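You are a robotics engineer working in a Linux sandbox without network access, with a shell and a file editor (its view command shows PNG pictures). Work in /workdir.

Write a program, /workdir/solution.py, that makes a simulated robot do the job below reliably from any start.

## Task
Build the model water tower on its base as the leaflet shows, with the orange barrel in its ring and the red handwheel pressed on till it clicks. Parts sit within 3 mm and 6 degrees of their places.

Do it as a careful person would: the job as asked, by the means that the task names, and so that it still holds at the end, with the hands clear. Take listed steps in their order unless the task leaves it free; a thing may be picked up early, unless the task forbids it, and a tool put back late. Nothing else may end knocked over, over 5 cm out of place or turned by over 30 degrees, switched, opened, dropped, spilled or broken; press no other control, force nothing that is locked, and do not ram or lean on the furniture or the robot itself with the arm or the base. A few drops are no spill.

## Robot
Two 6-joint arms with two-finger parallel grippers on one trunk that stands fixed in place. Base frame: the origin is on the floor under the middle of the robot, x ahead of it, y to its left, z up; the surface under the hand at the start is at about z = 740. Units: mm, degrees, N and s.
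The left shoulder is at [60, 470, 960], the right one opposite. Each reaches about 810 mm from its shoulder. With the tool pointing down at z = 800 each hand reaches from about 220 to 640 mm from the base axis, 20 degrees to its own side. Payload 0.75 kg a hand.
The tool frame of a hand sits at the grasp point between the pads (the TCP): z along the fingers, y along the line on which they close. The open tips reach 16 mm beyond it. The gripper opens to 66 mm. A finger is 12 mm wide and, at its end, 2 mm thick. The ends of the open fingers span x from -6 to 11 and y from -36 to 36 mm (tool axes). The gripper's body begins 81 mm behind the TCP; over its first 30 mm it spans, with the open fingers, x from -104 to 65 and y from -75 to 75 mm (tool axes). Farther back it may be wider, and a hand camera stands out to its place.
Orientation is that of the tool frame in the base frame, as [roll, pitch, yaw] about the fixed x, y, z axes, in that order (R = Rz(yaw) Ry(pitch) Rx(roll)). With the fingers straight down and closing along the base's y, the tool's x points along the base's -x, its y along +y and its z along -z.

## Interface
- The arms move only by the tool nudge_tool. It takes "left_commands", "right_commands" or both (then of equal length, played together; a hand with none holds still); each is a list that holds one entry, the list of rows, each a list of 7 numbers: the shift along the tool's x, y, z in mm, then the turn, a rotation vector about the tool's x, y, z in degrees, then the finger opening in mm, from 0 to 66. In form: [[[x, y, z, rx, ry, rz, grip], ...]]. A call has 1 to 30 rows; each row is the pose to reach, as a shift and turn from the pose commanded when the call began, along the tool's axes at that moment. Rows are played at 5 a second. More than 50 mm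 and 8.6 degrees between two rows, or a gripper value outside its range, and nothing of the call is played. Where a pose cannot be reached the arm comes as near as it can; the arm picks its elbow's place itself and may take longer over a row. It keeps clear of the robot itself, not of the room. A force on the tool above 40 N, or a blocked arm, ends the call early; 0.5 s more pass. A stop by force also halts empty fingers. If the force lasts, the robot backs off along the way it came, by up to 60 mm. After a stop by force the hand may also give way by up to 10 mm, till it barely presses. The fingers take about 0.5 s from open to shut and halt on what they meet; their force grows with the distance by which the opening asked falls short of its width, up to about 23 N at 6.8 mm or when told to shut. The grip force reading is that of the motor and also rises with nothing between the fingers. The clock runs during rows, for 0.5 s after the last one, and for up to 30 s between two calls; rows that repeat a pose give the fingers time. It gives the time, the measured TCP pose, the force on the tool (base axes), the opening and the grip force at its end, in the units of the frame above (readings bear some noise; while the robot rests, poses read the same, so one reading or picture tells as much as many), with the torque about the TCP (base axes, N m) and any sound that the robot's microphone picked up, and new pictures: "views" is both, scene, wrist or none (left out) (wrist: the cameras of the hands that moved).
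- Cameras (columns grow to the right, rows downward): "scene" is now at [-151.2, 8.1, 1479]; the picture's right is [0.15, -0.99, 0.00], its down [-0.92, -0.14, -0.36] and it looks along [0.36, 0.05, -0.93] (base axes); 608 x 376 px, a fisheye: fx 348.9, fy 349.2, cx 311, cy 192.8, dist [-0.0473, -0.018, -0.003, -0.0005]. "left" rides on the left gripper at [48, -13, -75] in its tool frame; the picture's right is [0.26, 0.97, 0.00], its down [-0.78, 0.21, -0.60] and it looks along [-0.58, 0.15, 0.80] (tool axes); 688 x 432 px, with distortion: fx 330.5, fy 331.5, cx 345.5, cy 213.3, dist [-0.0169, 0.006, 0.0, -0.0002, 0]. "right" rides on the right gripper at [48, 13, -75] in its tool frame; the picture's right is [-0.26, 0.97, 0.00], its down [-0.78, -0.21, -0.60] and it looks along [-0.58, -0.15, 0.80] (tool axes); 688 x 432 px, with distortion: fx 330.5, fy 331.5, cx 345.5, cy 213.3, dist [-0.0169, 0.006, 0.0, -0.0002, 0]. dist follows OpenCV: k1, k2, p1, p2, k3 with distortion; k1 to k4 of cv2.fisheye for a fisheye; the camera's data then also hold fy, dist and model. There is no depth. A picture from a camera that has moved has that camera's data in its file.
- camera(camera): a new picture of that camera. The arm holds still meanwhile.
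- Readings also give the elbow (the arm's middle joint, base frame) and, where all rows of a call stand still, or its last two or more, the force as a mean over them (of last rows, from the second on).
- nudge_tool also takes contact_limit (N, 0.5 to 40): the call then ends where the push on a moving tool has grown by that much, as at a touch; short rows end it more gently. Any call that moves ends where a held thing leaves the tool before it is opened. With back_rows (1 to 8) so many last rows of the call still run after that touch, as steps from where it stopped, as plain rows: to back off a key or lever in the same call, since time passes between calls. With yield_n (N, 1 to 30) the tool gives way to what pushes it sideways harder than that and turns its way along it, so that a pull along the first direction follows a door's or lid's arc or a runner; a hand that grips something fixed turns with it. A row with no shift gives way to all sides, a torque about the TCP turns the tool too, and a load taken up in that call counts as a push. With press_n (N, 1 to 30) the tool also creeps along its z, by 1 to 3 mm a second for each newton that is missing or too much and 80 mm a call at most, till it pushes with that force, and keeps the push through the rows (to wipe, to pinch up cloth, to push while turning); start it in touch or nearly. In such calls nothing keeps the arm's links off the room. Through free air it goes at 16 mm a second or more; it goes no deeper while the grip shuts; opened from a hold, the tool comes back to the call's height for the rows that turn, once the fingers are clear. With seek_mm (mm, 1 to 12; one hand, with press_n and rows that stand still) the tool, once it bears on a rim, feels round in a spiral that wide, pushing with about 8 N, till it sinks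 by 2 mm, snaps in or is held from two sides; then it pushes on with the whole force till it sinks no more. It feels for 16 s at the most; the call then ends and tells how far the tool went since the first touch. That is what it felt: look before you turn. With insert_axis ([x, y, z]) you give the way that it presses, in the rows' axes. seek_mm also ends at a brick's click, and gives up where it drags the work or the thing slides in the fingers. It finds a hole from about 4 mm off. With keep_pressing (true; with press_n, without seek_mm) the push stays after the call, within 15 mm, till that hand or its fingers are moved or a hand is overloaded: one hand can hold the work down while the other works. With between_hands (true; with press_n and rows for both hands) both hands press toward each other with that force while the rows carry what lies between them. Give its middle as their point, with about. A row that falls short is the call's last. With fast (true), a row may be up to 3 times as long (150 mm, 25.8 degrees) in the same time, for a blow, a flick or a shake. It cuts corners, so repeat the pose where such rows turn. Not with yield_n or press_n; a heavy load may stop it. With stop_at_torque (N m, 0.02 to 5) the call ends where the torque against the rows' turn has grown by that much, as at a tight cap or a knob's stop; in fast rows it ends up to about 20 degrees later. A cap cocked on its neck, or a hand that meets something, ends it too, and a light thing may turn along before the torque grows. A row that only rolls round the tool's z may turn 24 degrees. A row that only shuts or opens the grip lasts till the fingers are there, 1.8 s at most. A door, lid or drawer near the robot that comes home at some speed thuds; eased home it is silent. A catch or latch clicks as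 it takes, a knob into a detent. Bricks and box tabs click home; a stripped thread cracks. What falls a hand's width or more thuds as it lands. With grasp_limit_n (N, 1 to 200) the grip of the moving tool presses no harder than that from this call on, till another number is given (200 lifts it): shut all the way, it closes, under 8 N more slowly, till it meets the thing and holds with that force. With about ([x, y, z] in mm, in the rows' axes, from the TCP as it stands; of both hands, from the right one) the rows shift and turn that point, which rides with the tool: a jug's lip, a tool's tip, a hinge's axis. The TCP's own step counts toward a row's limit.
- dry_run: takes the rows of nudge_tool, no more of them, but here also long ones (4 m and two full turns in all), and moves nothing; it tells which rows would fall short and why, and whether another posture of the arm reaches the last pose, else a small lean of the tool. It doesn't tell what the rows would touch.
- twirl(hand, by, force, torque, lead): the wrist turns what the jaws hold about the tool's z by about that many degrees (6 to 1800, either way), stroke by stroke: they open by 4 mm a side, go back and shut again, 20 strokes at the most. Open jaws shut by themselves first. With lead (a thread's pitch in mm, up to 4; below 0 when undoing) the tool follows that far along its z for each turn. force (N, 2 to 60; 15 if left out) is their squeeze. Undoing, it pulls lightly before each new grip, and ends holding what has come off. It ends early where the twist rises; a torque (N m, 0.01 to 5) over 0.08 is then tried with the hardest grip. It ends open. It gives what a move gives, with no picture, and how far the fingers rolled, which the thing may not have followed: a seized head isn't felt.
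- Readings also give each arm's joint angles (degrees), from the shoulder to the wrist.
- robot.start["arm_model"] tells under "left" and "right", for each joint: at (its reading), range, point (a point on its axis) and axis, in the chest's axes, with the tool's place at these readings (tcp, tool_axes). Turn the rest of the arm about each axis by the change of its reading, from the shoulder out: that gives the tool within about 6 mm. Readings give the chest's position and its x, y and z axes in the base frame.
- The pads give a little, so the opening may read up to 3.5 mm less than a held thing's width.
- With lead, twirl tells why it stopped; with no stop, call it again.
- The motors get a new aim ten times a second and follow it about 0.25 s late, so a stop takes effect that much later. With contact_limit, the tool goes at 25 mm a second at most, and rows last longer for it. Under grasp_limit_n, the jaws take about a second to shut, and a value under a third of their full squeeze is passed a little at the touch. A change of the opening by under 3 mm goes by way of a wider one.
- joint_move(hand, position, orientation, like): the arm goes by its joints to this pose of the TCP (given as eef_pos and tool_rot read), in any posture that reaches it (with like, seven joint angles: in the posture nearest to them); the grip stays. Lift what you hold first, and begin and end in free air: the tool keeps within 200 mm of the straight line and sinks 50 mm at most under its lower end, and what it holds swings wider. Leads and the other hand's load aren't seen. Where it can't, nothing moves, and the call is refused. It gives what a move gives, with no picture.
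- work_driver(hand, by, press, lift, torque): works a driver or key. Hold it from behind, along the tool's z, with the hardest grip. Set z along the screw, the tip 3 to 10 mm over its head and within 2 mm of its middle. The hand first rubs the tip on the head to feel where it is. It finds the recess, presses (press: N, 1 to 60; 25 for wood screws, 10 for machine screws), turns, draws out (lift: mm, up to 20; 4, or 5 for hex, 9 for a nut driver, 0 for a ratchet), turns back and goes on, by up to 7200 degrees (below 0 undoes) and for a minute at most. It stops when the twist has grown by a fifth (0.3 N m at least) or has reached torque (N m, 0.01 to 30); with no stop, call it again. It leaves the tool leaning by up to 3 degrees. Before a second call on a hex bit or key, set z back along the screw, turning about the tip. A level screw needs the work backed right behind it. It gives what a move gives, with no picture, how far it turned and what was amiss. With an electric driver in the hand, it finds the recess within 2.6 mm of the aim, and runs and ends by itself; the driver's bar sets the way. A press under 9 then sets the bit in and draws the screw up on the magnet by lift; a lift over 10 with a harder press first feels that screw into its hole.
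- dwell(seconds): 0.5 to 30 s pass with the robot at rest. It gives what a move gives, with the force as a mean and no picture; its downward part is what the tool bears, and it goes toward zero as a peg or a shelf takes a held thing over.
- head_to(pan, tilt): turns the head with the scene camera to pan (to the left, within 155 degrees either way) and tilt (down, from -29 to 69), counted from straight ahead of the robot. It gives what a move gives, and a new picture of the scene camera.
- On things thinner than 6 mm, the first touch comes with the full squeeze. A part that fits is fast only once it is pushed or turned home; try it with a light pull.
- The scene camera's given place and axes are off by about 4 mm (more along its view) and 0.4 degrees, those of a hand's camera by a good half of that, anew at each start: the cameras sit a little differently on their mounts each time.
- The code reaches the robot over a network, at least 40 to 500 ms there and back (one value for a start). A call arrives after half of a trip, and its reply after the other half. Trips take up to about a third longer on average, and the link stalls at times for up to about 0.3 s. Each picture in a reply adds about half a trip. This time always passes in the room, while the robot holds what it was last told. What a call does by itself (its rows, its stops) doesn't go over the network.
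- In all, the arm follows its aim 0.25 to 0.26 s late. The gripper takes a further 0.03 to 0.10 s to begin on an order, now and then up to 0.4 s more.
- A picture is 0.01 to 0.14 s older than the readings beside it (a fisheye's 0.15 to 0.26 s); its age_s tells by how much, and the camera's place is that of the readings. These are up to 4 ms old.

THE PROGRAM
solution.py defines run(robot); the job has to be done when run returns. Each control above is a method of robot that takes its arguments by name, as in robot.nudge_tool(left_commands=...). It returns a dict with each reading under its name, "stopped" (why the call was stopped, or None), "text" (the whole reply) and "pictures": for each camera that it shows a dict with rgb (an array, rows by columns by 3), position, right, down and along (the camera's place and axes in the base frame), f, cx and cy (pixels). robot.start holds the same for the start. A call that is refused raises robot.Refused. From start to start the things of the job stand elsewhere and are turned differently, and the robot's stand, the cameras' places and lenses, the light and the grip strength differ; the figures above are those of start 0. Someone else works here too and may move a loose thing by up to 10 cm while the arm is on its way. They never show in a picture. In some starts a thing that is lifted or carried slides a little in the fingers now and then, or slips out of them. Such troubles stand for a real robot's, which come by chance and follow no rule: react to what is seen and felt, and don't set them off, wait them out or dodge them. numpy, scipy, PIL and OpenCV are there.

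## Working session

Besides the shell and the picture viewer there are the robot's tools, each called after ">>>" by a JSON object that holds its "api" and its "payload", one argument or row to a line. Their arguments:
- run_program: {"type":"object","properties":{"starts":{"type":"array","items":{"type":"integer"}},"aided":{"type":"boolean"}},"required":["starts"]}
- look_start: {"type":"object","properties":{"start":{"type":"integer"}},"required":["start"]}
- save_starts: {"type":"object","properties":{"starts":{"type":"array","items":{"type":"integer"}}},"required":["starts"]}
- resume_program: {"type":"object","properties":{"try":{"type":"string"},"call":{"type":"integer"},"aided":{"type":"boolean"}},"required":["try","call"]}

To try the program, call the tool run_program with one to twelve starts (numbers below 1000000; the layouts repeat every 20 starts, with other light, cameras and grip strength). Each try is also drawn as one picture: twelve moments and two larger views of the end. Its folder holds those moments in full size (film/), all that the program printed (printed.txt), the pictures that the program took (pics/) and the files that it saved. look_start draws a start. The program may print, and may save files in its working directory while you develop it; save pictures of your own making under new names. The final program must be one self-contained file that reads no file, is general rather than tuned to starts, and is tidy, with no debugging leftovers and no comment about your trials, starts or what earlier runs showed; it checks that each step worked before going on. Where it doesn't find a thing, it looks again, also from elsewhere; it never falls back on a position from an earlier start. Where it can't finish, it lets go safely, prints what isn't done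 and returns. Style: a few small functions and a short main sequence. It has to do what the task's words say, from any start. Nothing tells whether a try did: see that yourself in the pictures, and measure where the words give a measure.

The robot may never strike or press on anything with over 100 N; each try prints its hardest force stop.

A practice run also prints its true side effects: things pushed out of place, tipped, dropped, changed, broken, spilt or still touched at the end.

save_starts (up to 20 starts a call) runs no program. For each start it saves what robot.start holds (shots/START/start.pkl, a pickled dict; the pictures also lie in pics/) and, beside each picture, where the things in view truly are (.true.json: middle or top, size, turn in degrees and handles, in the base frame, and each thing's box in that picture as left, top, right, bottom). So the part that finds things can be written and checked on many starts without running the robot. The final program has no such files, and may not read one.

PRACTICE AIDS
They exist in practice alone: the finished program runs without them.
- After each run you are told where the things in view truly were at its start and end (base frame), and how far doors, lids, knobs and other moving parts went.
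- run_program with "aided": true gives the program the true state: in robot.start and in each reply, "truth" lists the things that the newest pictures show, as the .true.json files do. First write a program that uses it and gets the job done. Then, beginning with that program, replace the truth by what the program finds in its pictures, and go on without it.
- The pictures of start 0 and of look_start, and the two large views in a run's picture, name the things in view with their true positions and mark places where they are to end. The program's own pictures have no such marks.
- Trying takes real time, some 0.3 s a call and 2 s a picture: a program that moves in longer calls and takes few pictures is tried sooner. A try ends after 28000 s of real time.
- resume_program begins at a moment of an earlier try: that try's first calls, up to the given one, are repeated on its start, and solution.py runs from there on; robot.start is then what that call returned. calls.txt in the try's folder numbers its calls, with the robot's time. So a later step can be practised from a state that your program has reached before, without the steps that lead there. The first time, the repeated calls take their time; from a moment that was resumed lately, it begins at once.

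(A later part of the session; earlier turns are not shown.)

```bash
cd /workdir/runs; grep -n "KEYS" 019_start1/log.txt | cut -c1-600; awk '/install ladder/{f=1} f' 019_start1/log.txt | head -90 | cut -c1-190
```

```text
11:  19.1 #7    KEYS ['stopped', 'text', 'taken', 'pictures']
 609.8 #341  install ladder
 609.8 #341   transfer ladder 0.0
 609.8 #341    plan ladder left lean 30 w4 from [508.2 196.  749.9] -90 tilt 0 to seat [464.2 -23.  755.2] -28 0.1s
 609.8 #341    pick left ladder [ 4 0] 30
 609.8 #341     travel left
 615.6 #343     see 343_left ladder True m0.51 n398 d[-0.  -1.2 -1.8 -5.4  0.3 -0. ] sd[2.8 2.8 2.1 2.7 2.7 2.7] 
 615.6 #343     !! Lost the ladder is not where it should be
 615.6 #343   find rack
 615.6 #343    confirm rack
 615.6 #343     travel left
 618.2 #345     sight 345_left rack 0.45[0.66, 0.69, 1.0]@[508, 236, 742] 0.45[0.66, 0.69, 1.0]@[508, 236, 742] 0.45[0.66, 0.69, 1.0]@[508, 236, 742] 0.9s
 618.2 #345     travel left
 626.3 #347     see 347_left rack True m0.62 n450 d[ 0.8  1.2  0.5 -0.  -0.1  0.1] sd[0.6 0.7 0.5 0.2 0.2 0.1] 
 626.3 #347     -> True
 626.3 #347   find ladder
 626.3 #347    confirm ladder
 626.3 #347     travel left
 628.5 #349     sight 349_left ladder 0.42[0.58, 0.78, 0.94]@[507, 197, 748] 0.41[0.57, 0.78, 0.94]@[507, 197, 749] 0.35[0.47, 0.73, 1.0]@[521, 194, 749] 1.7s
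 628.5 #349     travel left
 634.0 #351     see 351_left ladder True m0.46 n450 d[-0.7 -0.6  1.4  0.4 -0.   1.1] sd[0.7 0.7 0.9 0.4 0.2 1. ] 
 634.0 #351     -> True
 634.0 #351   transfer ladder 0.5
 634.0 #351    plan ladder left lean 30 w4 from [506.8 197.3 749.7] -91 tilt 5 to seat [464.2 -22.9 755.3] -28 0.0s
 634.0 #351    pick left ladder [ 4 0] 30
 634.0 #351     travel left
 640.9 #353     see 353_left ladder True m0.67 n246 d[ 0.8 -1.2  0.7 -0.2 -0.5  6.3] sd[2.6 2.6 2.1 1.8 1.8 1.9] 
 643.2 #354     grip left 20 -> 20.1
 644.6 #355     slide left by [ -4.7 -15.3 -26.2] miss [ 0.5  1.6 -0.1] [-0.   0.  -0.3] F[ 5.9 -2.5 -0.9] w20.1
 644.6 #356     see 356_left ladder True m0.45 n337 d[-1.7  0.2 -0.6  0.2  1.   0.2] sd[2.1 0.4 1.  0.1 0.8 0.2] 
 646.4 #357     slide left by [ -1.2 -11.4 -15.9] miss [-1.4  0.9  0.4] [0.1 0.3 0. ] F[-2.5  0.7  0.8] w20.1
 647.3 #358     slide left by [ 1.4 -0.9 -0.4] miss [ 1.  -0.1  1.8] [ 0.  -0.2 -0. ] F[-5.3  2.9  0.1] w20.1
 648.8 #359     grip left 0 -> 2.9
 650.7 #360     slide left by [ 0.  0. 30.] miss [-0.9 -1.4 -2.9] [-0.   0.3 -0. ] F[ 0.6  0.  -2.8] w1.3
 650.7 #361     see 361_left ladder True m0.56 n276 d[ 7.1  3.7 -0.5  1.6 -2.7 -0.8] sd[5.7 2.7 1.  1.2 2.5 1.2] 
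 650.7 #361    insert left ladder
 650.7 #361     carry left ladder
 650.7 #361      travel right
 654.8 #362      travel left
 660.3 #363     watch left ladder 108.9
 660.3 #363      travel right
 667.6 #365      grip right 66 -> 65.5
 667.6 #365     pass_gate left ladder [108.9 platform] 19
 667.6 #367      see 366_left platform True m0.66 n288 d[ 0.1 -0.4 -1.  -0.3  0.4 -0.3] sd[1.1 1.1 0.6 0.7 0.7 0.9] 
 667.6 #367      see 367_right platform True m0.52 n450 d[-1.2 -0.5  0.4  0.3 -0.2  0.2] sd[0.8 0.7 0.6 0.3 0.3 0.3] 
 667.6 #367      see 366_left ladder True m0.58 n304 d[ 6.5 -0.5 -0.  -0.3 -2.4 -0.4] sd[4.1 1.9 0.9 0.9 1.8 0.9] 
 667.6 #367      see 367_right ladder False m0.23 n450 d[-4.2 -0.8  0.4 -0.2  1.   0.3] sd[1.1 0.4 0.8 0.2 0.6 0.3] 
 669.9 #368      slide left by [ -0.4   0.5 -15.5] miss [-0.6 -1.   1. ] [-0.1 -0.3 -0.1] F[-5.6  7.4 -1.8] w1.3
 670.8 #369      slide left by [ 0.6  1.  -1. ] miss [-0.3 -0.7  0.6] [-0.1 -0.2  0. ] F[ 0.8 -1.5  3.2] w1.3
 670.8 #371      see 370_left platform True m0.59 n368 d[ 0.5 -0.3  0.   0.  -0.1  0. ] sd[0.4 0.4 0.4 0.2 0.2 0.1] 
 670.8 #371      see 371_right platform True m0.52 n450 d[-0.1  0.  -0.1  0.  -0.1  0. ] sd[0.3 0.3 0.3 0.1 0.1 0.1] 
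 670.8 #371      see 370_left ladder True m0.55 n311 d[ 1.9  0.3  0.6  0.  -0.4 -0.4] sd[4.1 1.9 1.  0.9 1.8 0.9] 
 670.8 #371      see 371_right ladder False m0.16 n450 d[-1.7 -0.2 -0.9 -0.1  0.8  0. ] sd[1.  0.4 0.8 0.2 0.5 0.3] 
 672.6 #372      slide left by [-0.3  0.6 -4.2] miss [-0.3  0.9 -6.6] [ 0.5  0.5 -0.1] F[-2.1  2.4 -0.5] w1.3
 673.7 #373      slide left by [ 0.3 -0.9  6.6] miss [0.5 0.6 1.6] [-0.   0.1  0.1] F[-4.3  6.4 -1.6] w1.3
 674.6 #374      slide left by [-0.5 -0.6 -1.6] miss [ 0.1  0.6 -4.3] [0.3 0.2 0.2] F[ 4.6 -5.3  0. ] w1.3
 675.5 #375      slide left by [-0.1 -0.6  4.3] miss [-0.1  0.4 -5.6] [ 0.2  0.3 -0.1] F[-3.5  4.  -1.5] w1.3
 675.5 #375      sink left ladder 102.9
 676.6 #376       slide left by [ 0.1 -0.4 -5.4] miss [-0.6  0.6  2.2] [ 0.1  0.1 -0. ] F[ 7.  -9.1  3.1] w1.3
 677.5 #377       slide left by [ 0.6 -0.6 -2.2] miss [-0.6  0.6  2.4] [ 0.1  0.1 -0. ] F[ 6.2 -8.3  2.3] w1.3
 678.4 #378       slide left by [ 0.6 -0.6 -2.4] miss [-0.7  0.6  2.1] [0.  0.1 0. ] F[ 6.4 -8.9  3.5] w1.3
 679.3 #379       slide left by [ 0.7 -0.6 -2.1] miss [-0.7  0.5  2.2] [0.  0.1 0. ] F[ 6.1 -8.4  3.6] w1.3
 680.2 #380       slide left by [ 0.7 -0.5 -2.2] miss [-0.8  0.6  2.4] [0.  0.1 0. ] F[ 5.5 -8.2  2.1] w1.3
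 681.1 #381       slide left by [ 0.8 -0.6 -2.4] miss [-0.9  0.6  2.4] [0.  0.1 0. ] F[ 6.1 -7.8  1.6] w1.3
 682.0 #382       slide left by [ 0.9 -0.6 -2.4] miss [-1.   0.6  2.5] [0.  0.1 0. ] F[ 5.2 -6.4  1.4] w1.3
 682.9 #383       slide left by [ 1.  -0.6 -2.5] miss [-1.   0.6  2.6] [0.  0.1 0. ] F[ 6.  -7.9  1.9] w1.3
 683.8 #384       slide left by [ 1.  -0.6 -2.6] miss [-0.9  0.9  2.8] [0.  0.1 0. ] F[ 5.4 -8.   1.6] w1.3
 684.6 #385       slide left by [ 0.9 -0.9 -2.8] miss [-1.   0.9  2.9] [0.  0.1 0. ] F[ 5.2 -6.8  1.7] w1.3
 685.5 #386       slide left by [ 1.  -0.9 -2.9] miss [-1.   0.9  3. ] [0.  0.1 0. ] F[ 5.4 -6.7  1.7] w1.3
 686.4 #387       slide left by [ 1.  -0.9 -3. ] miss [-1.1  0.9  3.1] [ 0.   0.1 -0.1] F[ 5.2 -6.9  1.5] w1.3
 687.3 #388       slide left by [ 1.1 -0.9 -3.1] miss [-1.1  0.9  3.3] [-0.   0.  -0.1] F[ 4.3 -5.2  0.7] w1.3
 688.2 #389       slide left by [ 1.1 -0.9 -3.3] miss [-1.3  0.9  3.1] [-0.   0.  -0.1] F[ 4.8 -5.7  1.9] w1.3
 689.1 #390       slide left by [ 1.3 -0.9 -3.1] miss [-1.3  0.9  3.3] [-0.   0.  -0.1] F[ 4.4 -5.6  1. ] w1.3
 690.0 #391       slide left by [ 1.3 -0.9 -3.3] miss [-1.4  0.9  3.5] [-0.   0.  -0.1] F[ 3.7 -5.3 -0.1] w1.3
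 690.9 #392       slide left by [ 1.4 -0.9 -3.5] miss [-1.4  0.9  3.6] [-0.   0.  -0.1] F[ 4.5 -4.6  0.5] w1.3
 691.9 #393       slide left by [ 1.4 -0.9 -3.6] miss [-1.5  1.   3.9] [-0.   0.  -0.1] F[ 4.1 -5.3  0.6] w1.3
 692.8 #394       slide left by [ 1.5 -1.  -3.9] miss [-1.5  1.   4.1] [-0.   0.  -0.1] F[ 3.7 -3.9  1.3] w1.3
 694.7 #395       slide left by [ 1.5 -1.  -7.1] miss [-1.8 -0.5 14.2] [-0.8 -0.4  0.1] F[ 3.3 -4.9  1.3] w1.3
 696.0 #396       slide left by [  1.8   0.5 -12.9] miss [-0.3 -0.6  3.9] [ 0.2 -0.1 -0.3] F[-5.8  8.2 -1.9] w1.3
 696.9 #397       slide left by [ 0.3  0.6 -2.1] miss [-0.3 -0.7  2.2] [ 0.2 -0.1 -0.3] F[-3.6  6.  -0.9] w1.3
 697.8 #398       slide left by [ 0.3  0.7 -2.2] miss [-0.3 -0.8  2.2] [ 0.2 -0.1 -0.3] F[-4.8  4.8 -0.8] w1.3
 698.7 #399       slide left by [ 0.3  0.8 -2.2] miss [-0.3 -0.8  2.1] [ 0.2 -0.1 -0.3] F[-3.4  4.9 -0.3] w1.3
 699.6 #400       slide left by [ 0.3  0.8 -2.1] miss [-0.3 -0.8  2.1] [ 0.2 -0.1 -0.3] F[-3.7  4.4 -0.3] w1.3
 700.5 #401       slide left by [ 0.3  0.8 -2.1] miss [-0.3 -0.9  2.1] [ 0.2 -0.1 -0.3] F[-2.9  4.9  0.1] w1.3
 701.4 #402       slide left by [ 0.3  0.9 -2.1] miss [-0.3 -0.9  2.1] [ 0.2 -0.1 -0.3] F[-3.5  5.1  0.3] w1.3
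 702.3 #403       slide left by [ 0.3  0.9 -2.1] miss [-0.3 -0.9  2. ] [ 0.2 -0.1 -0.3] F[-2.4  3.4 -0.6] w1.3
 703.2 #404       slide left by [ 0.3  0.9 -2. ] miss [-0.3 -1.   2. ] [ 0.2 -0.1 -0.3] F[-2.   4.2  0.1] w1.3
 704.1 #405       slide left by [ 0.3  1.  -2. ] miss [-0.3 -1.   2. ] [ 0.2  0.  -0.3] F[-2.7  3.9  0.7] w1.3
 705.0 #406       slide left by [ 0.3  1.  -2. ] miss [-0.3 -1.   1.9] [ 0.2  0.  -0.3] F[-3.3  3.2  0.6] w1.3
 705.0 #406      sink left ladder 19
 706.7 #407       slide left by [  0.3   1.  -16. ] miss [-1.  -0.6 10.5] [-0.6 -0.6 -0.3] F[ 6.2 -8.7  6.3] w1.3
```

```bash
cd /workdir/runs; grep "CHECKPOINT" 019_start3/log.txt | awk '{printf "%s %s %s %s | ", $1,$2,$4,$5}'; echo; awk '{n=substr($2,2)+0} n>3000 && n<3012' 019_start3/log.txt | cut -c1-200
```

```text
210.3 #79 survey 79 | 210.3 #79 base 79 | 286.9 #108 leg 1 | 353.5 #143 leg 2 | 406.2 #175 leg 3 | 464.4 #209 leg 4 | 520.6 #244 frame 244 | 576.1 #276 platform 276 | 806.2 #381 ladder 381 | 877.3 #430 pipe 430 | 923.3 #457 green 457 | 1011.3 #502 cream 502 | 1050.5 #529 roof 529 | 1179.1 #597 wheel 597 | 9917.1 #9860 barrel 9860 | 
3490.7 #3001       slide left by [-1.4  2.4 -3.2] miss [ 1.4 -2.4  3.2] [-0.4 -0.2  0.1] F[-0.3  0.   5.8] w20.5
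3491.7 #3002       slide left by [-1.4  2.4 -3.2] miss [ 1.4 -2.4  3.2] [-0.4 -0.2  0.1] F[1.  0.6 4.3] w20.5
3492.6 #3003       slide left by [-1.4  2.4 -3.2] miss [ 1.4 -2.4  3.2] [-0.4 -0.2  0.1] F[ 0.6 -0.1  5.9] w20.5
3493.5 #3004       slide left by [-1.4  2.4 -3.2] miss [ 1.4 -2.4  3.2] [-0.4 -0.2  0.1] F[ 0.7 -0.2  5.2] w20.5
3494.5 #3005       slide left by [-1.4  2.4 -3.2] miss [ 1.4 -2.4  3.2] [-0.4 -0.2  0.1] F[0.6 0.3 5.9] w20.5
3495.4 #3006       slide left by [-1.4  2.4 -3.2] miss [ 1.4 -2.4  3.2] [-0.4 -0.2  0.1] F[-0.5  0.1  6.2] w20.5
3496.3 #3007       slide left by [-1.4  2.4 -3.2] miss [ 1.4 -2.4  3.2] [-0.4 -0.2  0.1] F[ 0.4 -0.5  5.1] w20.5
3497.3 #3008       slide left by [-1.4  2.4 -3.2] miss [ 1.4 -2.4  3.2] [-0.4 -0.2  0.1] F[ 0.1 -0.1  4.3] w20.5
3498.2 #3009       slide left by [-1.4  2.4 -3.2] miss [ 1.4 -2.4  3.2] [-0.4 -0.2  0.1] F[-0.7 -0.8  5.5] w20.5
3499.1 #3010       slide left by [-1.4  2.4 -3.2] miss [ 1.4 -2.4  3.2] [-0.4 -0.2  0.1] F[ 0.8 -0.7  4.5] w20.5
3500.1 #3011       slide left by [-1.4  2.4 -3.2] miss [ 1.4 -2.4  3.2] [-0.4 -0.2  0.1] F[-0.2  0.2  5.6] w20.5
```

```bash
cd /workdir/dev; python3 ov.py 019_start1 3 480 356 361 366 367 370 371; awk '/install ladder/{f=1} f' ../runs/019_start1/log.txt | sed -n 91,135p | cut -c1-170
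```

```text
 707.8 #408       slide left by [  1.    0.6 -15.9] miss [-0.3 -1.2 15.9] [-1.  -0.9 -0.2] F[ 4.9 -7.7  7.4] w1.3
 710.5 #409       slide left by [ 0.3  1.2 -9.9] miss [-1.  -1.7  9.4] [-0.3 -0.8 -0.1] F[-4.5  5.7  1.9] w1.3
 712.8 #410       slide left by [  1.    1.7 -12.9] miss [-0.8  0.1 13.7] [-0.8 -0.9 -0.1] F[ 4.8 -6.7  4. ] w1.3
 714.5 #411       slide left by [  0.8  -0.1 -15.9] miss [-1.8 -0.2 23.7] [-1.4 -1.3 -0. ] F[-5.7  8.5 -2.6] w1.3
 714.5 #411      relax left
 716.7 #413      slide left by [2.  0.1 9.3] miss [-0.2  0.9  1.7] [ 0.  -0.   0.1] F[-4.7  5.6 -1. ] w1.3
 716.7 #415      see 414_left platform True m0.58 n386 d[ 1.2 -0.5 -0.3 -0.1 -0.1 -0.3] sd[0.8 0.8 0.4 0.1 0.2 0.5] 
 716.7 #415      see 415_right platform True m0.52 n450 d[-0.9 -0.5  0.2  0.  -0.  -0. ] sd[0.5 0.5 0.4 0.1 0.1 0.2] 
 716.7 #415      see 414_left ladder True m0.52 n313 d[ 1.4  0.5 -0.1  0.1 -0.4 -0.2] sd[4.1 1.9 1.  0.9 1.8 0.9] 
 716.7 #415      see 415_right ladder False m0.15 n450 d[-1.4 -0.3 -1.1 -0.1  0.8  0. ] sd[1.  0.4 0.8 0.2 0.5 0.3] 
 718.6 #416      slide left by [-0.2 -1.3 -3.7] miss [-0.1  0.7 -0.1] [ 0.4  0.2 -0.2] F[-4.1  3.9 -1.2] w1.3
 719.5 #417      slide left by [ 0.1 -0.7  0.1] miss [ 0.4  0.3 -2.3] [0.2 0.2 0.1] F[-0.1 -0.4 -2. ] w1.3
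 719.5 #419      see 418_left platform True m0.58 n417 d[-0.6 -0.6 -0.6 -0.   0.1  0. ] sd[0.3 0.3 0.4 0.1 0.1 0.1] 
 719.5 #419      see 419_right platform True m0.54 n450 d[-0.1  0.  -0.   0.  -0.1 -0. ] sd[0.3 0.3 0.2 0.1 0.1 0.1] 
 719.5 #419      see 418_left ladder True m0.52 n336 d[ 3.3  0.5  0.6  0.1 -1.  -0.3] sd[4.1 1.9 1.  0.9 1.8 0.9] 
 719.5 #419      see 419_right ladder False m0.13 n450 d[-0.2 -0.1 -0.2 -0.   0.1  0.1] sd[1.  0.4 0.9 0.2 0.5 0.3] 
 721.3 #420      slide left by [-1.6 -0.2 -1.6] miss [ 0.2 -0.6  5.5] [-0.6 -0.5 -0.1] F[-1.7  1.8  0.4] w1.3
 722.3 #421      slide left by [-0.2  0.6 -5.5] miss [-1.1  0.2 -3.1] [ 0.3  0.4 -0.1] F[-2.1  4.8 -0.4] w1.3
 723.4 #422      slide left by [ 1.1 -0.2  3.1] miss [ 1.  -0.8 -2.7] [ 0.2 -0.1 -0. ] F[ 1.  -1.3  1.2] w1.3
 724.3 #423      slide left by [-1.   0.8  2.7] miss [-0.6 -0.3 -1.3] [ 0.1  0.1 -0.1] F[ 4.2 -7.3  0.7] w1.3
 724.3 #423      sink left ladder 102.9
 725.8 #424       slide left by [ 0.6  0.3 -9.7] miss [-0.7 -0.4  3. ] [-0.3 -0.1 -0.1] F[ 6.8 -8.2  2.7] w1.3
 726.7 #425       slide left by [ 0.7  0.4 -3. ] miss [-0.7 -0.3  2.8] [-0.3 -0.1 -0.1] F[ 6.6 -8.9  2.5] w1.3
 727.6 #426       slide left by [ 0.7  0.3 -2.8] miss [-0.7 -0.3  3. ] [-0.3 -0.1 -0.1] F[ 6.  -8.1  2.8] w1.3
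 728.5 #427       slide left by [ 0.7  0.3 -3. ] miss [-0.7 -0.2  3.2] [-0.3 -0.1 -0.1] F[ 5.4 -8.   1.8] w1.3
 729.4 #428       slide left by [ 0.7  0.2 -3.2] miss [-0.7 -0.1  3.4] [-0.3 -0.1 -0.1] F[ 6.1 -7.5  2.1] w1.3
 730.3 #429       slide left by [ 0.7  0.1 -3.4] miss [-0.7 -0.1  3.5] [-0.3 -0.1 -0.1] F[ 6.4 -6.8  1.4] w1.3
 731.2 #430       slide left by [ 0.7  0.1 -3.5] miss [-0.8  0.1  3.7] [-0.3 -0.1 -0.1] F[ 5.6 -6.8  1.1] w1.3
 732.1 #431       slide left by [ 0.8 -0.1 -3.7] miss [-0.9  0.1  3.9] [-0.3 -0.1 -0.1] F[ 3.7 -6.   0.6] w1.3
 733.0 #432       slide left by [ 0.9 -0.1 -3.9] miss [-0.9  0.1  4. ] [-0.3 -0.1 -0.1] F[ 4.3 -6.5  1.4] w1.3
 734.9 #433       slide left by [ 0.9 -0.1 -7. ] miss [-1.5 -0.2 12.7] [-1.1 -0.6  0.2] F[ 4.1 -5.4  2.2] w1.3
 736.0 #434       slide left by [  1.5   0.2 -12.9] miss [-1.1  0.6 14.6] [-1.1 -0.6  0. ] F[ 3.1 -6.   2.3] w1.3
 737.3 #435       slide left by [  1.1  -0.6 -15.9] miss [-0.   1.1  7.8] [-0.7 -0.3  0.2] F[-0.1  1.8 -0.9] w1.3
 738.4 #436       slide left by [ 0.  -1.1 -3.4] miss [0.6 0.2 3.6] [-0.5 -0.2 -0.1] F[-2.3  4.  -0.4] w1.3
 739.3 #437       slide left by [-0.6 -0.2 -3.6] miss [0.7 0.3 4.3] [-0.4 -0.3 -0.2] F[-4.8  8.  -2.8] w1.3
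 741.2 #438       slide left by [-0.7 -0.3 -7.3] miss [-1.3  0.2 16.4] [-1.4 -0.6  0. ] F[ 2.9 -4.5  1.6] w1.3
 743.3 #439       slide left by [  1.3  -0.2 -12.9] miss [ 0.6 -2.4 -3.6] [-0.1  0.1  0.1] F[ 4.5 -6.9  7.4] w1.3
 743.3 #439      sink left ladder 19
 745.5 #440       slide left by [ -0.6   2.4 -16. ] miss [-0.3 -0.9 16.4] [-1.5 -0.8  0.2] F[ 5.9 -7.5  8. ] w1.3
 748.3 #441       slide left by [ 0.3  0.9 -9.8] miss [-0.7 -2.4 -6.6] [ 0.2  0.2 -0.2] F[ 3.4 -4.3  2.2] w1.3
 750.6 #442       slide left by [  0.7   2.4 -16. ] miss [-1.  -2.4  1.1] [-0.1  0.3 -0.3] F[ 4.4 -6.5 -0.7] w1.3
 752.3 #443       slide left by [  1.    2.4 -16. ] miss [-0.3 -0.6  0.6] [-0.1 -0.  -0.2] F[ 7.2 -8.4  1.9] w1.3
 754.3 #444       slide left by [  0.3   0.6 -16. ] miss [ 0.1 -1.3  3.2] [-0.3 -0.1 -0.1] F[ 5.8 -7.9  0.2] w1.3
 756.0 #445       slide left by [ -0.1   1.3 -16. ] miss [-0.1 -1.   3.7] [-0.3 -0.1 -0.1] F[ 0.4 -2.   2.6] w1.3
 757.0 #446       slide left by [ 0.1  1.  -9.3] miss [-0.2 -1.   5.8] [-0.4 -0.1 -0.1] F[ 0.7 -1.4  1.7] w1.3
```

View /workdir/dev/v/a.png

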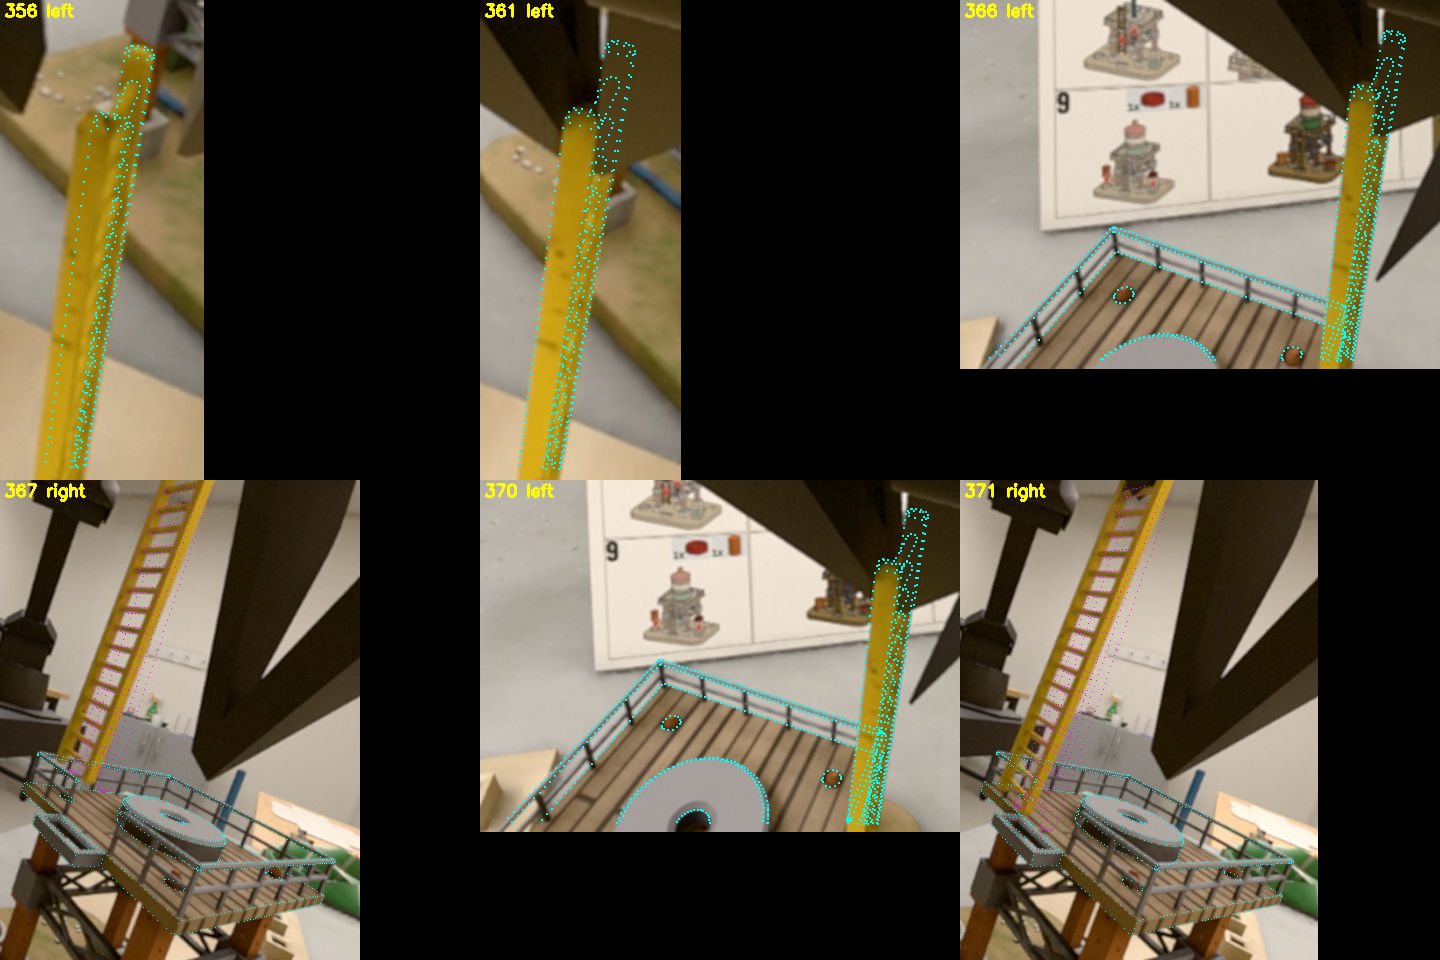

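```bash
cd /workdir/runs; f(){ awk "/install $2/{f=1} /CHECKPOINT $2/{f=0} f" $1/log.txt | grep -v "travel\|grip [lr]" | cut -c1-165; }; f 019_start13 ladder | awk '/plan ladder/{n++} n>=2' | head -70
```

```text
 558.4 #318    plan ladder left lean 10 w4 from [408.4 197.6 746.3] -90 tilt 5 to seat [386.7  29.2 753. ] -180 0.1s
 558.4 #318    pick left ladder [ 4 0] 30
 562.0 #320     see 320_left ladder True m0.45 n450 d[ 3.   6.3  1.2  2.8 -1.4  0.7] sd[2.6 2.6 2.  1.8 1.8 1.9] 
 565.3 #322     slide left by [ -3.6   6.8 -30.5] miss [-0.6  0.5 -1.3] [ 0.3  0.2 -0.1] F[ 4.7 -4.1 -0.5] w20.1
 565.3 #323     see 323_left ladder True m0.39 n450 d[ 1.5 -0.3  0.1 -0.2 -0.5 -0. ] sd[0.5 0.5 1.3 0.2 0.2 0.4] 
 566.9 #324     slide left by [  0.    1.9 -16.4] miss [-0.1  0.2  2.8] [-0.  -0.3 -0.1] F[ 0.9 -1.4  2.2] w20.1
 569.8 #326     slide left by [ 0.  0. 30.] miss [-0.3 -0.3 -2.1] [0.  0.2 0.1] F[-0.2  0.4 -1.9] w1.5
 569.8 #327     see 327_left ladder True m0.56 n417 d[-3.9 -2.2 -0.1 -1.   1.8 -0.9] sd[5.7 2.7 1.  1.2 2.5 1.2] 
 569.8 #327    insert left ladder
 569.8 #327     carry left ladder
 573.8 #328     watch left ladder 108.9
 578.9 #330     pass_gate left ladder [108.9 platform] 19
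 578.9 #332      see 331_left platform True m0.53 n450 d[ 0.1 -0.5  0.3 -0.1  0.3 -0.2] sd[1.1 1.  0.6 0.7 0.7 0.9] 
 578.9 #332      see 332_right platform True m0.55 n450 d[-0.1 -0.2 -0.4  0.3 -0.6 -0.1] sd[0.7 0.7 0.6 0.4 0.5 0.2] 
 578.9 #332      see 331_left ladder True m0.48 n414 d[-0.4  1.6  0.4  0.8  0.2  0.1] sd[4.  1.9 1.1 0.9 1.8 0.9] 
 578.9 #332      see 332_right ladder True m0.45 n450 d[ 0.1 -0.3  0.8 -0.  -0.1  0.3] sd[0.4 0.3 1.  0.2 0.2 0.4] 
 580.9 #333      slide left by [  0.5   0.8 -15. ] miss [ 0.2 -1.2  1.1] [-0.2  0.1 -0.2] F[ 6.3 -8.4  2.9] w1.5
 581.7 #334      slide left by [-0.2  1.2 -1.1] miss [ 0.5 -0.2 -2.1] [ 0.2 -0.2 -0.2] F[ 6.1 -8.7  2.3] w1.5
 582.5 #335      slide left by [-0.5  0.2  2.1] miss [-0.  -0.1 -1.9] [ 0.1  0.1 -0.1] F[ 1.2  0.5 -3.3] w1.5
 582.5 #337      see 336_left platform True m0.51 n450 d[ 0.3 -0.1 -0.3 -0.1  0.   0. ] sd[0.4 0.4 0.4 0.2 0.2 0.1] 
 582.5 #337      see 337_right platform True m0.54 n450 d[ 0.1  0.  -0.1  0.  -0.  -0. ] sd[0.3 0.3 0.3 0.2 0.2 0.1] 
 582.5 #337      see 336_left ladder True m0.50 n417 d[-1.2 -0.3 -0.3 -0.2  0.6  0.6] sd[4.  1.9 0.8 0.8 1.8 0.9] 
 582.5 #337      see 337_right ladder True m0.44 n450 d[ 0.9 -0.   0.4  0.1 -0.3 -0.1] sd[0.4 0.3 0.7 0.2 0.2 0.4] 
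 584.0 #338      slide left by [ 0.   0.1 -1.3] miss [-1.2 -0.7  1.7] [-0.1  0.1 -0.1] F[ 5.1 -7.9  2.9] w1.5
 584.9 #339      slide left by [ 1.2  0.7 -1.7] miss [ 0.4  0.6 -0.4] [-0.1 -0.   0.1] F[ 5.1 -8.9  2.5] w1.5
 584.9 #339      sink left ladder 102.9
 586.3 #340       slide left by [ -0.4  -0.6 -10.6] miss [0.4 1.3 0.1] [-0.1 -0.  -0. ] F[ 6.6 -7.1  1.8] w1.5
 586.3 #340      sink left ladder 19
 588.1 #341       slide left by [ -0.4  -1.3 -16. ] miss [0.5 1.  0.1] [-0.1 -0.  -0. ] F[ 5.4 -8.5  0.3] w1.5
 589.9 #342       slide left by [ -0.5  -1.  -16. ] miss [0.5 1.2 4.1] [-0.2 -0.1 -0. ] F[ 4.2 -6.5  1.3] w1.5
 591.3 #343       slide left by [ -0.5  -1.2 -16. ] miss [0.5 2.5 1.1] [ 0.1 -0.1  0. ] F[0.1 0.5 0.9] w1.5
 592.9 #344       slide left by [ -0.5  -2.5 -16. ] miss [1.  1.  1.6] [ 0.  -0.1  0.2] F[-0.2 -0.3  1.7] w1.5
 594.5 #345       slide left by [ -1.  -1. -16.] miss [1.  1.1 1.7] [ 0.1 -0.1  0.2] F[ 0.8 -1.   2.1] w1.5
 595.9 #346       slide left by [ -1.   -1.1 -12.6] miss [0.7 1.3 2.6] [ 0.  -0.2  0.2] F[ 0.6 -0.8  2.5] w1.5
 596.7 #347       slide left by [-0.7 -1.3 -2.6] miss [0.5 1.4 0.4] [0.2 0.  0.2] F[-0.8  2.1  0.5] w1.5
 596.7 #347     watch left ladder 10
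 600.5 #348     pass_gate left ladder [10 base] 2
 600.5 #350      see 349_left base True m0.63 n117 d[ 0.2  0.3  0.2  0.1 -0.1 -0.2] sd[0.6 0.6 0.4 0.1 0.1 0.4] 
 600.5 #350      see 350_right base True m0.60 n450 d[ 0.7  0.9 -0.6  0.1  0.   0. ] sd[0.6 0.6 0.4 0.1 0.1 0.2] 
 600.5 #350      see 349_left ladder True m0.52 n226 d[-0.4  0.3 -0.   0.1  0.2 -0.1] sd[4.  1.9 0.8 0.8 1.8 0.9] 
 600.5 #350      see 350_right ladder True m0.60 n353 d[ 1.3  0.1 -0.9  0.1 -0.4 -0.5] sd[0.4 0.3 0.7 0.2 0.2 0.4] 
 601.8 #351      slide left by [-0.8 -2.7 -0.1] miss [0.8 1.4 1. ] [-0.1  0.2 -0.3] F[-4.4  6.2 -1.1] w1.5
 602.6 #352      slide left by [-0.8 -1.4 -1. ] miss [0.1 0.2 0.7] [-0.2  0.   0.3] F[-3.4  4.2 -0.3] w1.5
 602.6 #354      see 353_left base True m0.64 n119 d[ 0.1 -0.2 -0.   0.  -0.1 -0. ] sd[0.3 0.3 0.4 0.1 0.1 0.1] 
 602.6 #354      see 354_right base True m0.60 n450 d[-0.1 -0.3  0.4 -0.1  0.  -0. ] sd[0.3 0.3 0.3 0.1 0.1 0.1] 
 602.6 #354      see 353_left ladder True m0.46 n156 d[-1.9 -2.2 -0.2 -1.   0.8 -0.6] sd[4.  1.9 0.8 0.8 1.8 0.9] 
 602.6 #354      see 354_right ladder True m0.61 n390 d[ 2.1  0.9  0.5  0.4 -0.9 -0.1] sd[0.3 0.3 0.6 0.2 0.2 0.6] 
 604.0 #355      slide left by [-0.3 -0.1 -3.9] miss [ 0.3 -0.9  1.8] [ 0.1 -0.3 -0.1] F[ 5.7 -6.3  0.2] w1.5
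 604.8 #356      slide left by [-0.3  0.9 -1.8] miss [-0.  -0.2  1.1] [ 0.1 -0.2 -0.1] F[ 4.7 -7.4  1.3] w1.5
 604.8 #356      sink left ladder 4
 606.4 #357       slide left by [  0.    0.2 -12.1] miss [-0.4 -1.7  6.7] [-0.4 -0.2 -0.2] F[ 0.2 -1.6  8. ] w1.5
 607.2 #358       slide left by [ 0.4  1.7 -6.7] miss [ 0.2 -1.7  5.8] [-0.5 -0.3 -0.2] F[ 2.9 -4.4 13.4] w1.5
 609.0 #359       slide left by [-0.2  1.7 -8.8] miss [0.5 1.7 0.6] [-0.1 -0.   0. ] F[-0.2  1.3  4.3] w1.5
 609.0 #359      sink left ladder 2
 610.0 #360     slide left by [-0.5 -1.7 -2.6] miss [0.6 1.4 2.7] [-0.2 -0.1 -0. ] F[-1.6  2.3  5.1] w1.5
 610.0 #360     let_go left
 610.0 #360      relax left
 614.4 #363      slide left by [-6.8  0.6 49.5] miss [-0.7  0.1 -1.7] [0.3 0.3 0. ] F[ 1.4 -0.1 -2.3] w12.6
 614.4 #364     see 364_right base True m0.59 n450 d[-0.1  0.2  0.1 -0.   0.  -0.1] sd[0.8 0.8 0.3 0.1 0.1 0.5] 
 614.4 #364     see 364_right ladder True m0.64 n282 d[ 0.2 -1.6 -1.3  0.5  0.   1.1] sd[1. 1. 3. 2. 2. 2.] 
 614.4 #365     see 365_left base True m0.63 n149 d[ 0.4 -0.4 -0.   0.  -0.  -0.2] sd[0.6 0.6 0.4 0.1 0.1 0.2] 
 614.4 #365     see 365_left ladder True m0.48 n165 d[ 0.  -0.8  0.1 -1.6 -0.1 -0.2] sd[0.3 0.5 0.4 0.8 0.2 1.4] 
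 614.4 #365    -> True
 614.4 #365   seated ladder False [ 0.3 -2.2 -1.  -1.  -0.   0.9]
 614.4 #365   find ladder
 614.4 #365    confirm ladder
 619.0 #368     sight 368_left ladder 0.41[0.62, 0.67, 1.0]@[383, 26, 752] 0.41[0.61, 0.67, 1.0]@[383, 27, 752] 0.40[0.6, 0.66, 1.0]@[383, 26, 752] 1.9s
 625.5 #370     see 370_left ladder True m0.61 n450 d[ 2.3  2.7 -0.   1.2 -1.   1.2] sd[0.7 0.7 1.2 0.3 0.3 0.6] 
 625.5 #370     -> True
 625.5 #370   seated ladder False [   1.9    1.7   -0.9    0.7    0.5 -179.2]
```

```bash
cd /workdir/runs; for s in 3 6 13; do echo "== $s"; grep -B4 "!!" 019_start$s/log.txt | grep -v "travel\|slide\|^--" | cut -c1-175; done | head -70
```

```text
== 3
 576.1 #276    plan ladder left lean 30 w4 from [407.2 154.1 749.3] -89 tilt 0 to seat [351.  -59.  755.7] -103 0.1s
 576.1 #276    pick left ladder [ 4 0] 30
 578.6 #278     see 278_left ladder True m0.56 n336 d[ 1.9 -2.4  0.3 -5.2  0.1 -0.5] sd[2.8 2.8 2.1 2.7 2.7 2.7] 
 578.6 #278     !! Lost the ladder is not where it should be
 935.2 #460     grip right 66 -> 63.5
 935.2 #461     see 461_right cream False m0.62 n288 d[ 1.1  0.2 -0.6  0.2 -0.6 -0. ] sd[1.7 1.7 2.  1.8 1.8 0.2] 
 935.2 #461     !! Lost the cream is not where it should be
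 944.2 #465    plan cream right lean 10 w56 from [ 342.4 -383.5  749.5] -30 tilt 1 to seat [408.3 -74.  900.6] -104 0.2s
 944.2 #465    pick right cream [ 56 0] 30
 950.9 #467     see 467_right cream False m0.70 n288 d[ 0.8  0.1 -0.2  0.2 -1.2 -0. ] sd[1.7 1.7 2.  1.8 1.8 0.2] 
 950.9 #467     !! Lost the cream is not where it should be
1254.1 #650      relax left
1256.4 #652      !! Trouble the barrel does not go in
== 6
 590.2 #318    plan ladder left lean 20 w4 from [397.9 203.4 745.1] -89 tilt 0 to seat [383.5 -11.5 751.9] -92 0.1s
 590.2 #318    pick left ladder [ 4 0] 30
 596.2 #320     see 320_left ladder True m0.51 n428 d[-1.  -2.5 -0.4 -5.2  0.2 -0.1] sd[2.8 2.8 2.1 2.7 2.7 2.7] 
 596.2 #320     !! Lost the ladder is not where it should be
 617.5 #330     see 330_left ladder True m0.62 n293 d[-2.7 -1.4  2.4 -0.1 -0.7  2.8] sd[2.6 2.6 2.  1.8 1.8 1.9] 
 619.4 #331     grip left 20 -> 20.4
 620.8 #333     see 333_left ladder True m0.44 n387 d[-2.5 -0.3  3.4 -0.  -0.2 -0.3] sd[2.1 0.4 1.2 0.1 0.9 0.2] 
 620.8 #333     !! Lost the ladder is not where it should be
 907.3 #513    pick right cream [ 56 0] 30
 914.8 #516     see 516_right cream False m0.73 n288 d[-0.2  1.1 -0.2  0.1 -0.  -0. ] sd[1.7 1.7 2.  1.8 1.8 0.2] 
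 914.8 #516     !! Lost the cream is not where it should be
 925.2 #520    plan cream right lean 20 w56 from [ 303.9 -358.9  746.9] 0 tilt 1 to seat [442.3 -12.8 897.5] -91 0.2s
 925.2 #520    pick right cream [ 56 0] 30
 931.2 #522     see 522_right cream False m0.72 n288 d[-0.  -0.1  0.1 -0.4  0.1 -0. ] sd[1.7 1.7 2.  1.8 1.8 0.2] 
 931.2 #522     !! Lost the cream is not where it should be
 939.7 #526    plan cream right lean 30 w56 from [ 304.2 -358.9  747.2] 90 tilt 0 to seat [442.3 -12.8 897.5] -91 0.2s
 939.7 #526    pick right cream [ 56 0] 30
 945.3 #528     see 528_right cream False m0.68 n443 d[ 0.7 -0.3 -0.  -0.8 -1.4 -0. ] sd[1.7 1.7 2.  1.8 1.8 0.2] 
 945.3 #528     !! Lost the cream is not where it should be
1143.2 #643  press_wheel
1145.2 #644  CHECKPOINT wheel 644
1145.2 #644  install barrel
1145.2 #644   transfer barrel 0.0
1145.2 #644    !! Trouble there is no way to grip the barrel
1159.0 #648     see 648_left barrel True m0.69 n114 d[ 0.3 -0.3 -1.6  0.1  0.3  0. ] sd[0.5 0.5 0.5 0.3 0.4 0.2] 
1159.0 #648     -> True
1159.0 #648   transfer barrel 0.5
1159.0 #648    !! Trouble there is no way to grip the barrel
== 13
 527.3 #306    plan ladder left lean 10 w4 from [412.6 196.3 747.2] -90 tilt 0 to seat [386.6  29.2 752.9] -179 0.1s
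 527.3 #306    pick left ladder [ 4 0] 30
 536.1 #309     see 309_left ladder True m0.64 n352 d[ 2.3 -3.1  4.5 -4.8 -0.4 -6.3] sd[2.8 2.8 2.1 2.7 2.7 2.7] 
 536.1 #309     !! Lost the ladder is not where it should be
 774.1 #486    pick right green [ 56 0] 30
 783.7 #489     see 489_right green False m0.55 n450 d[ 1.1  0.3 -0.5  0.4 -1.3  0. ] sd[1.7 1.7 2.1 1.8 1.8 0.2] 
 783.7 #489     !! Lost the green is not where it should be
```

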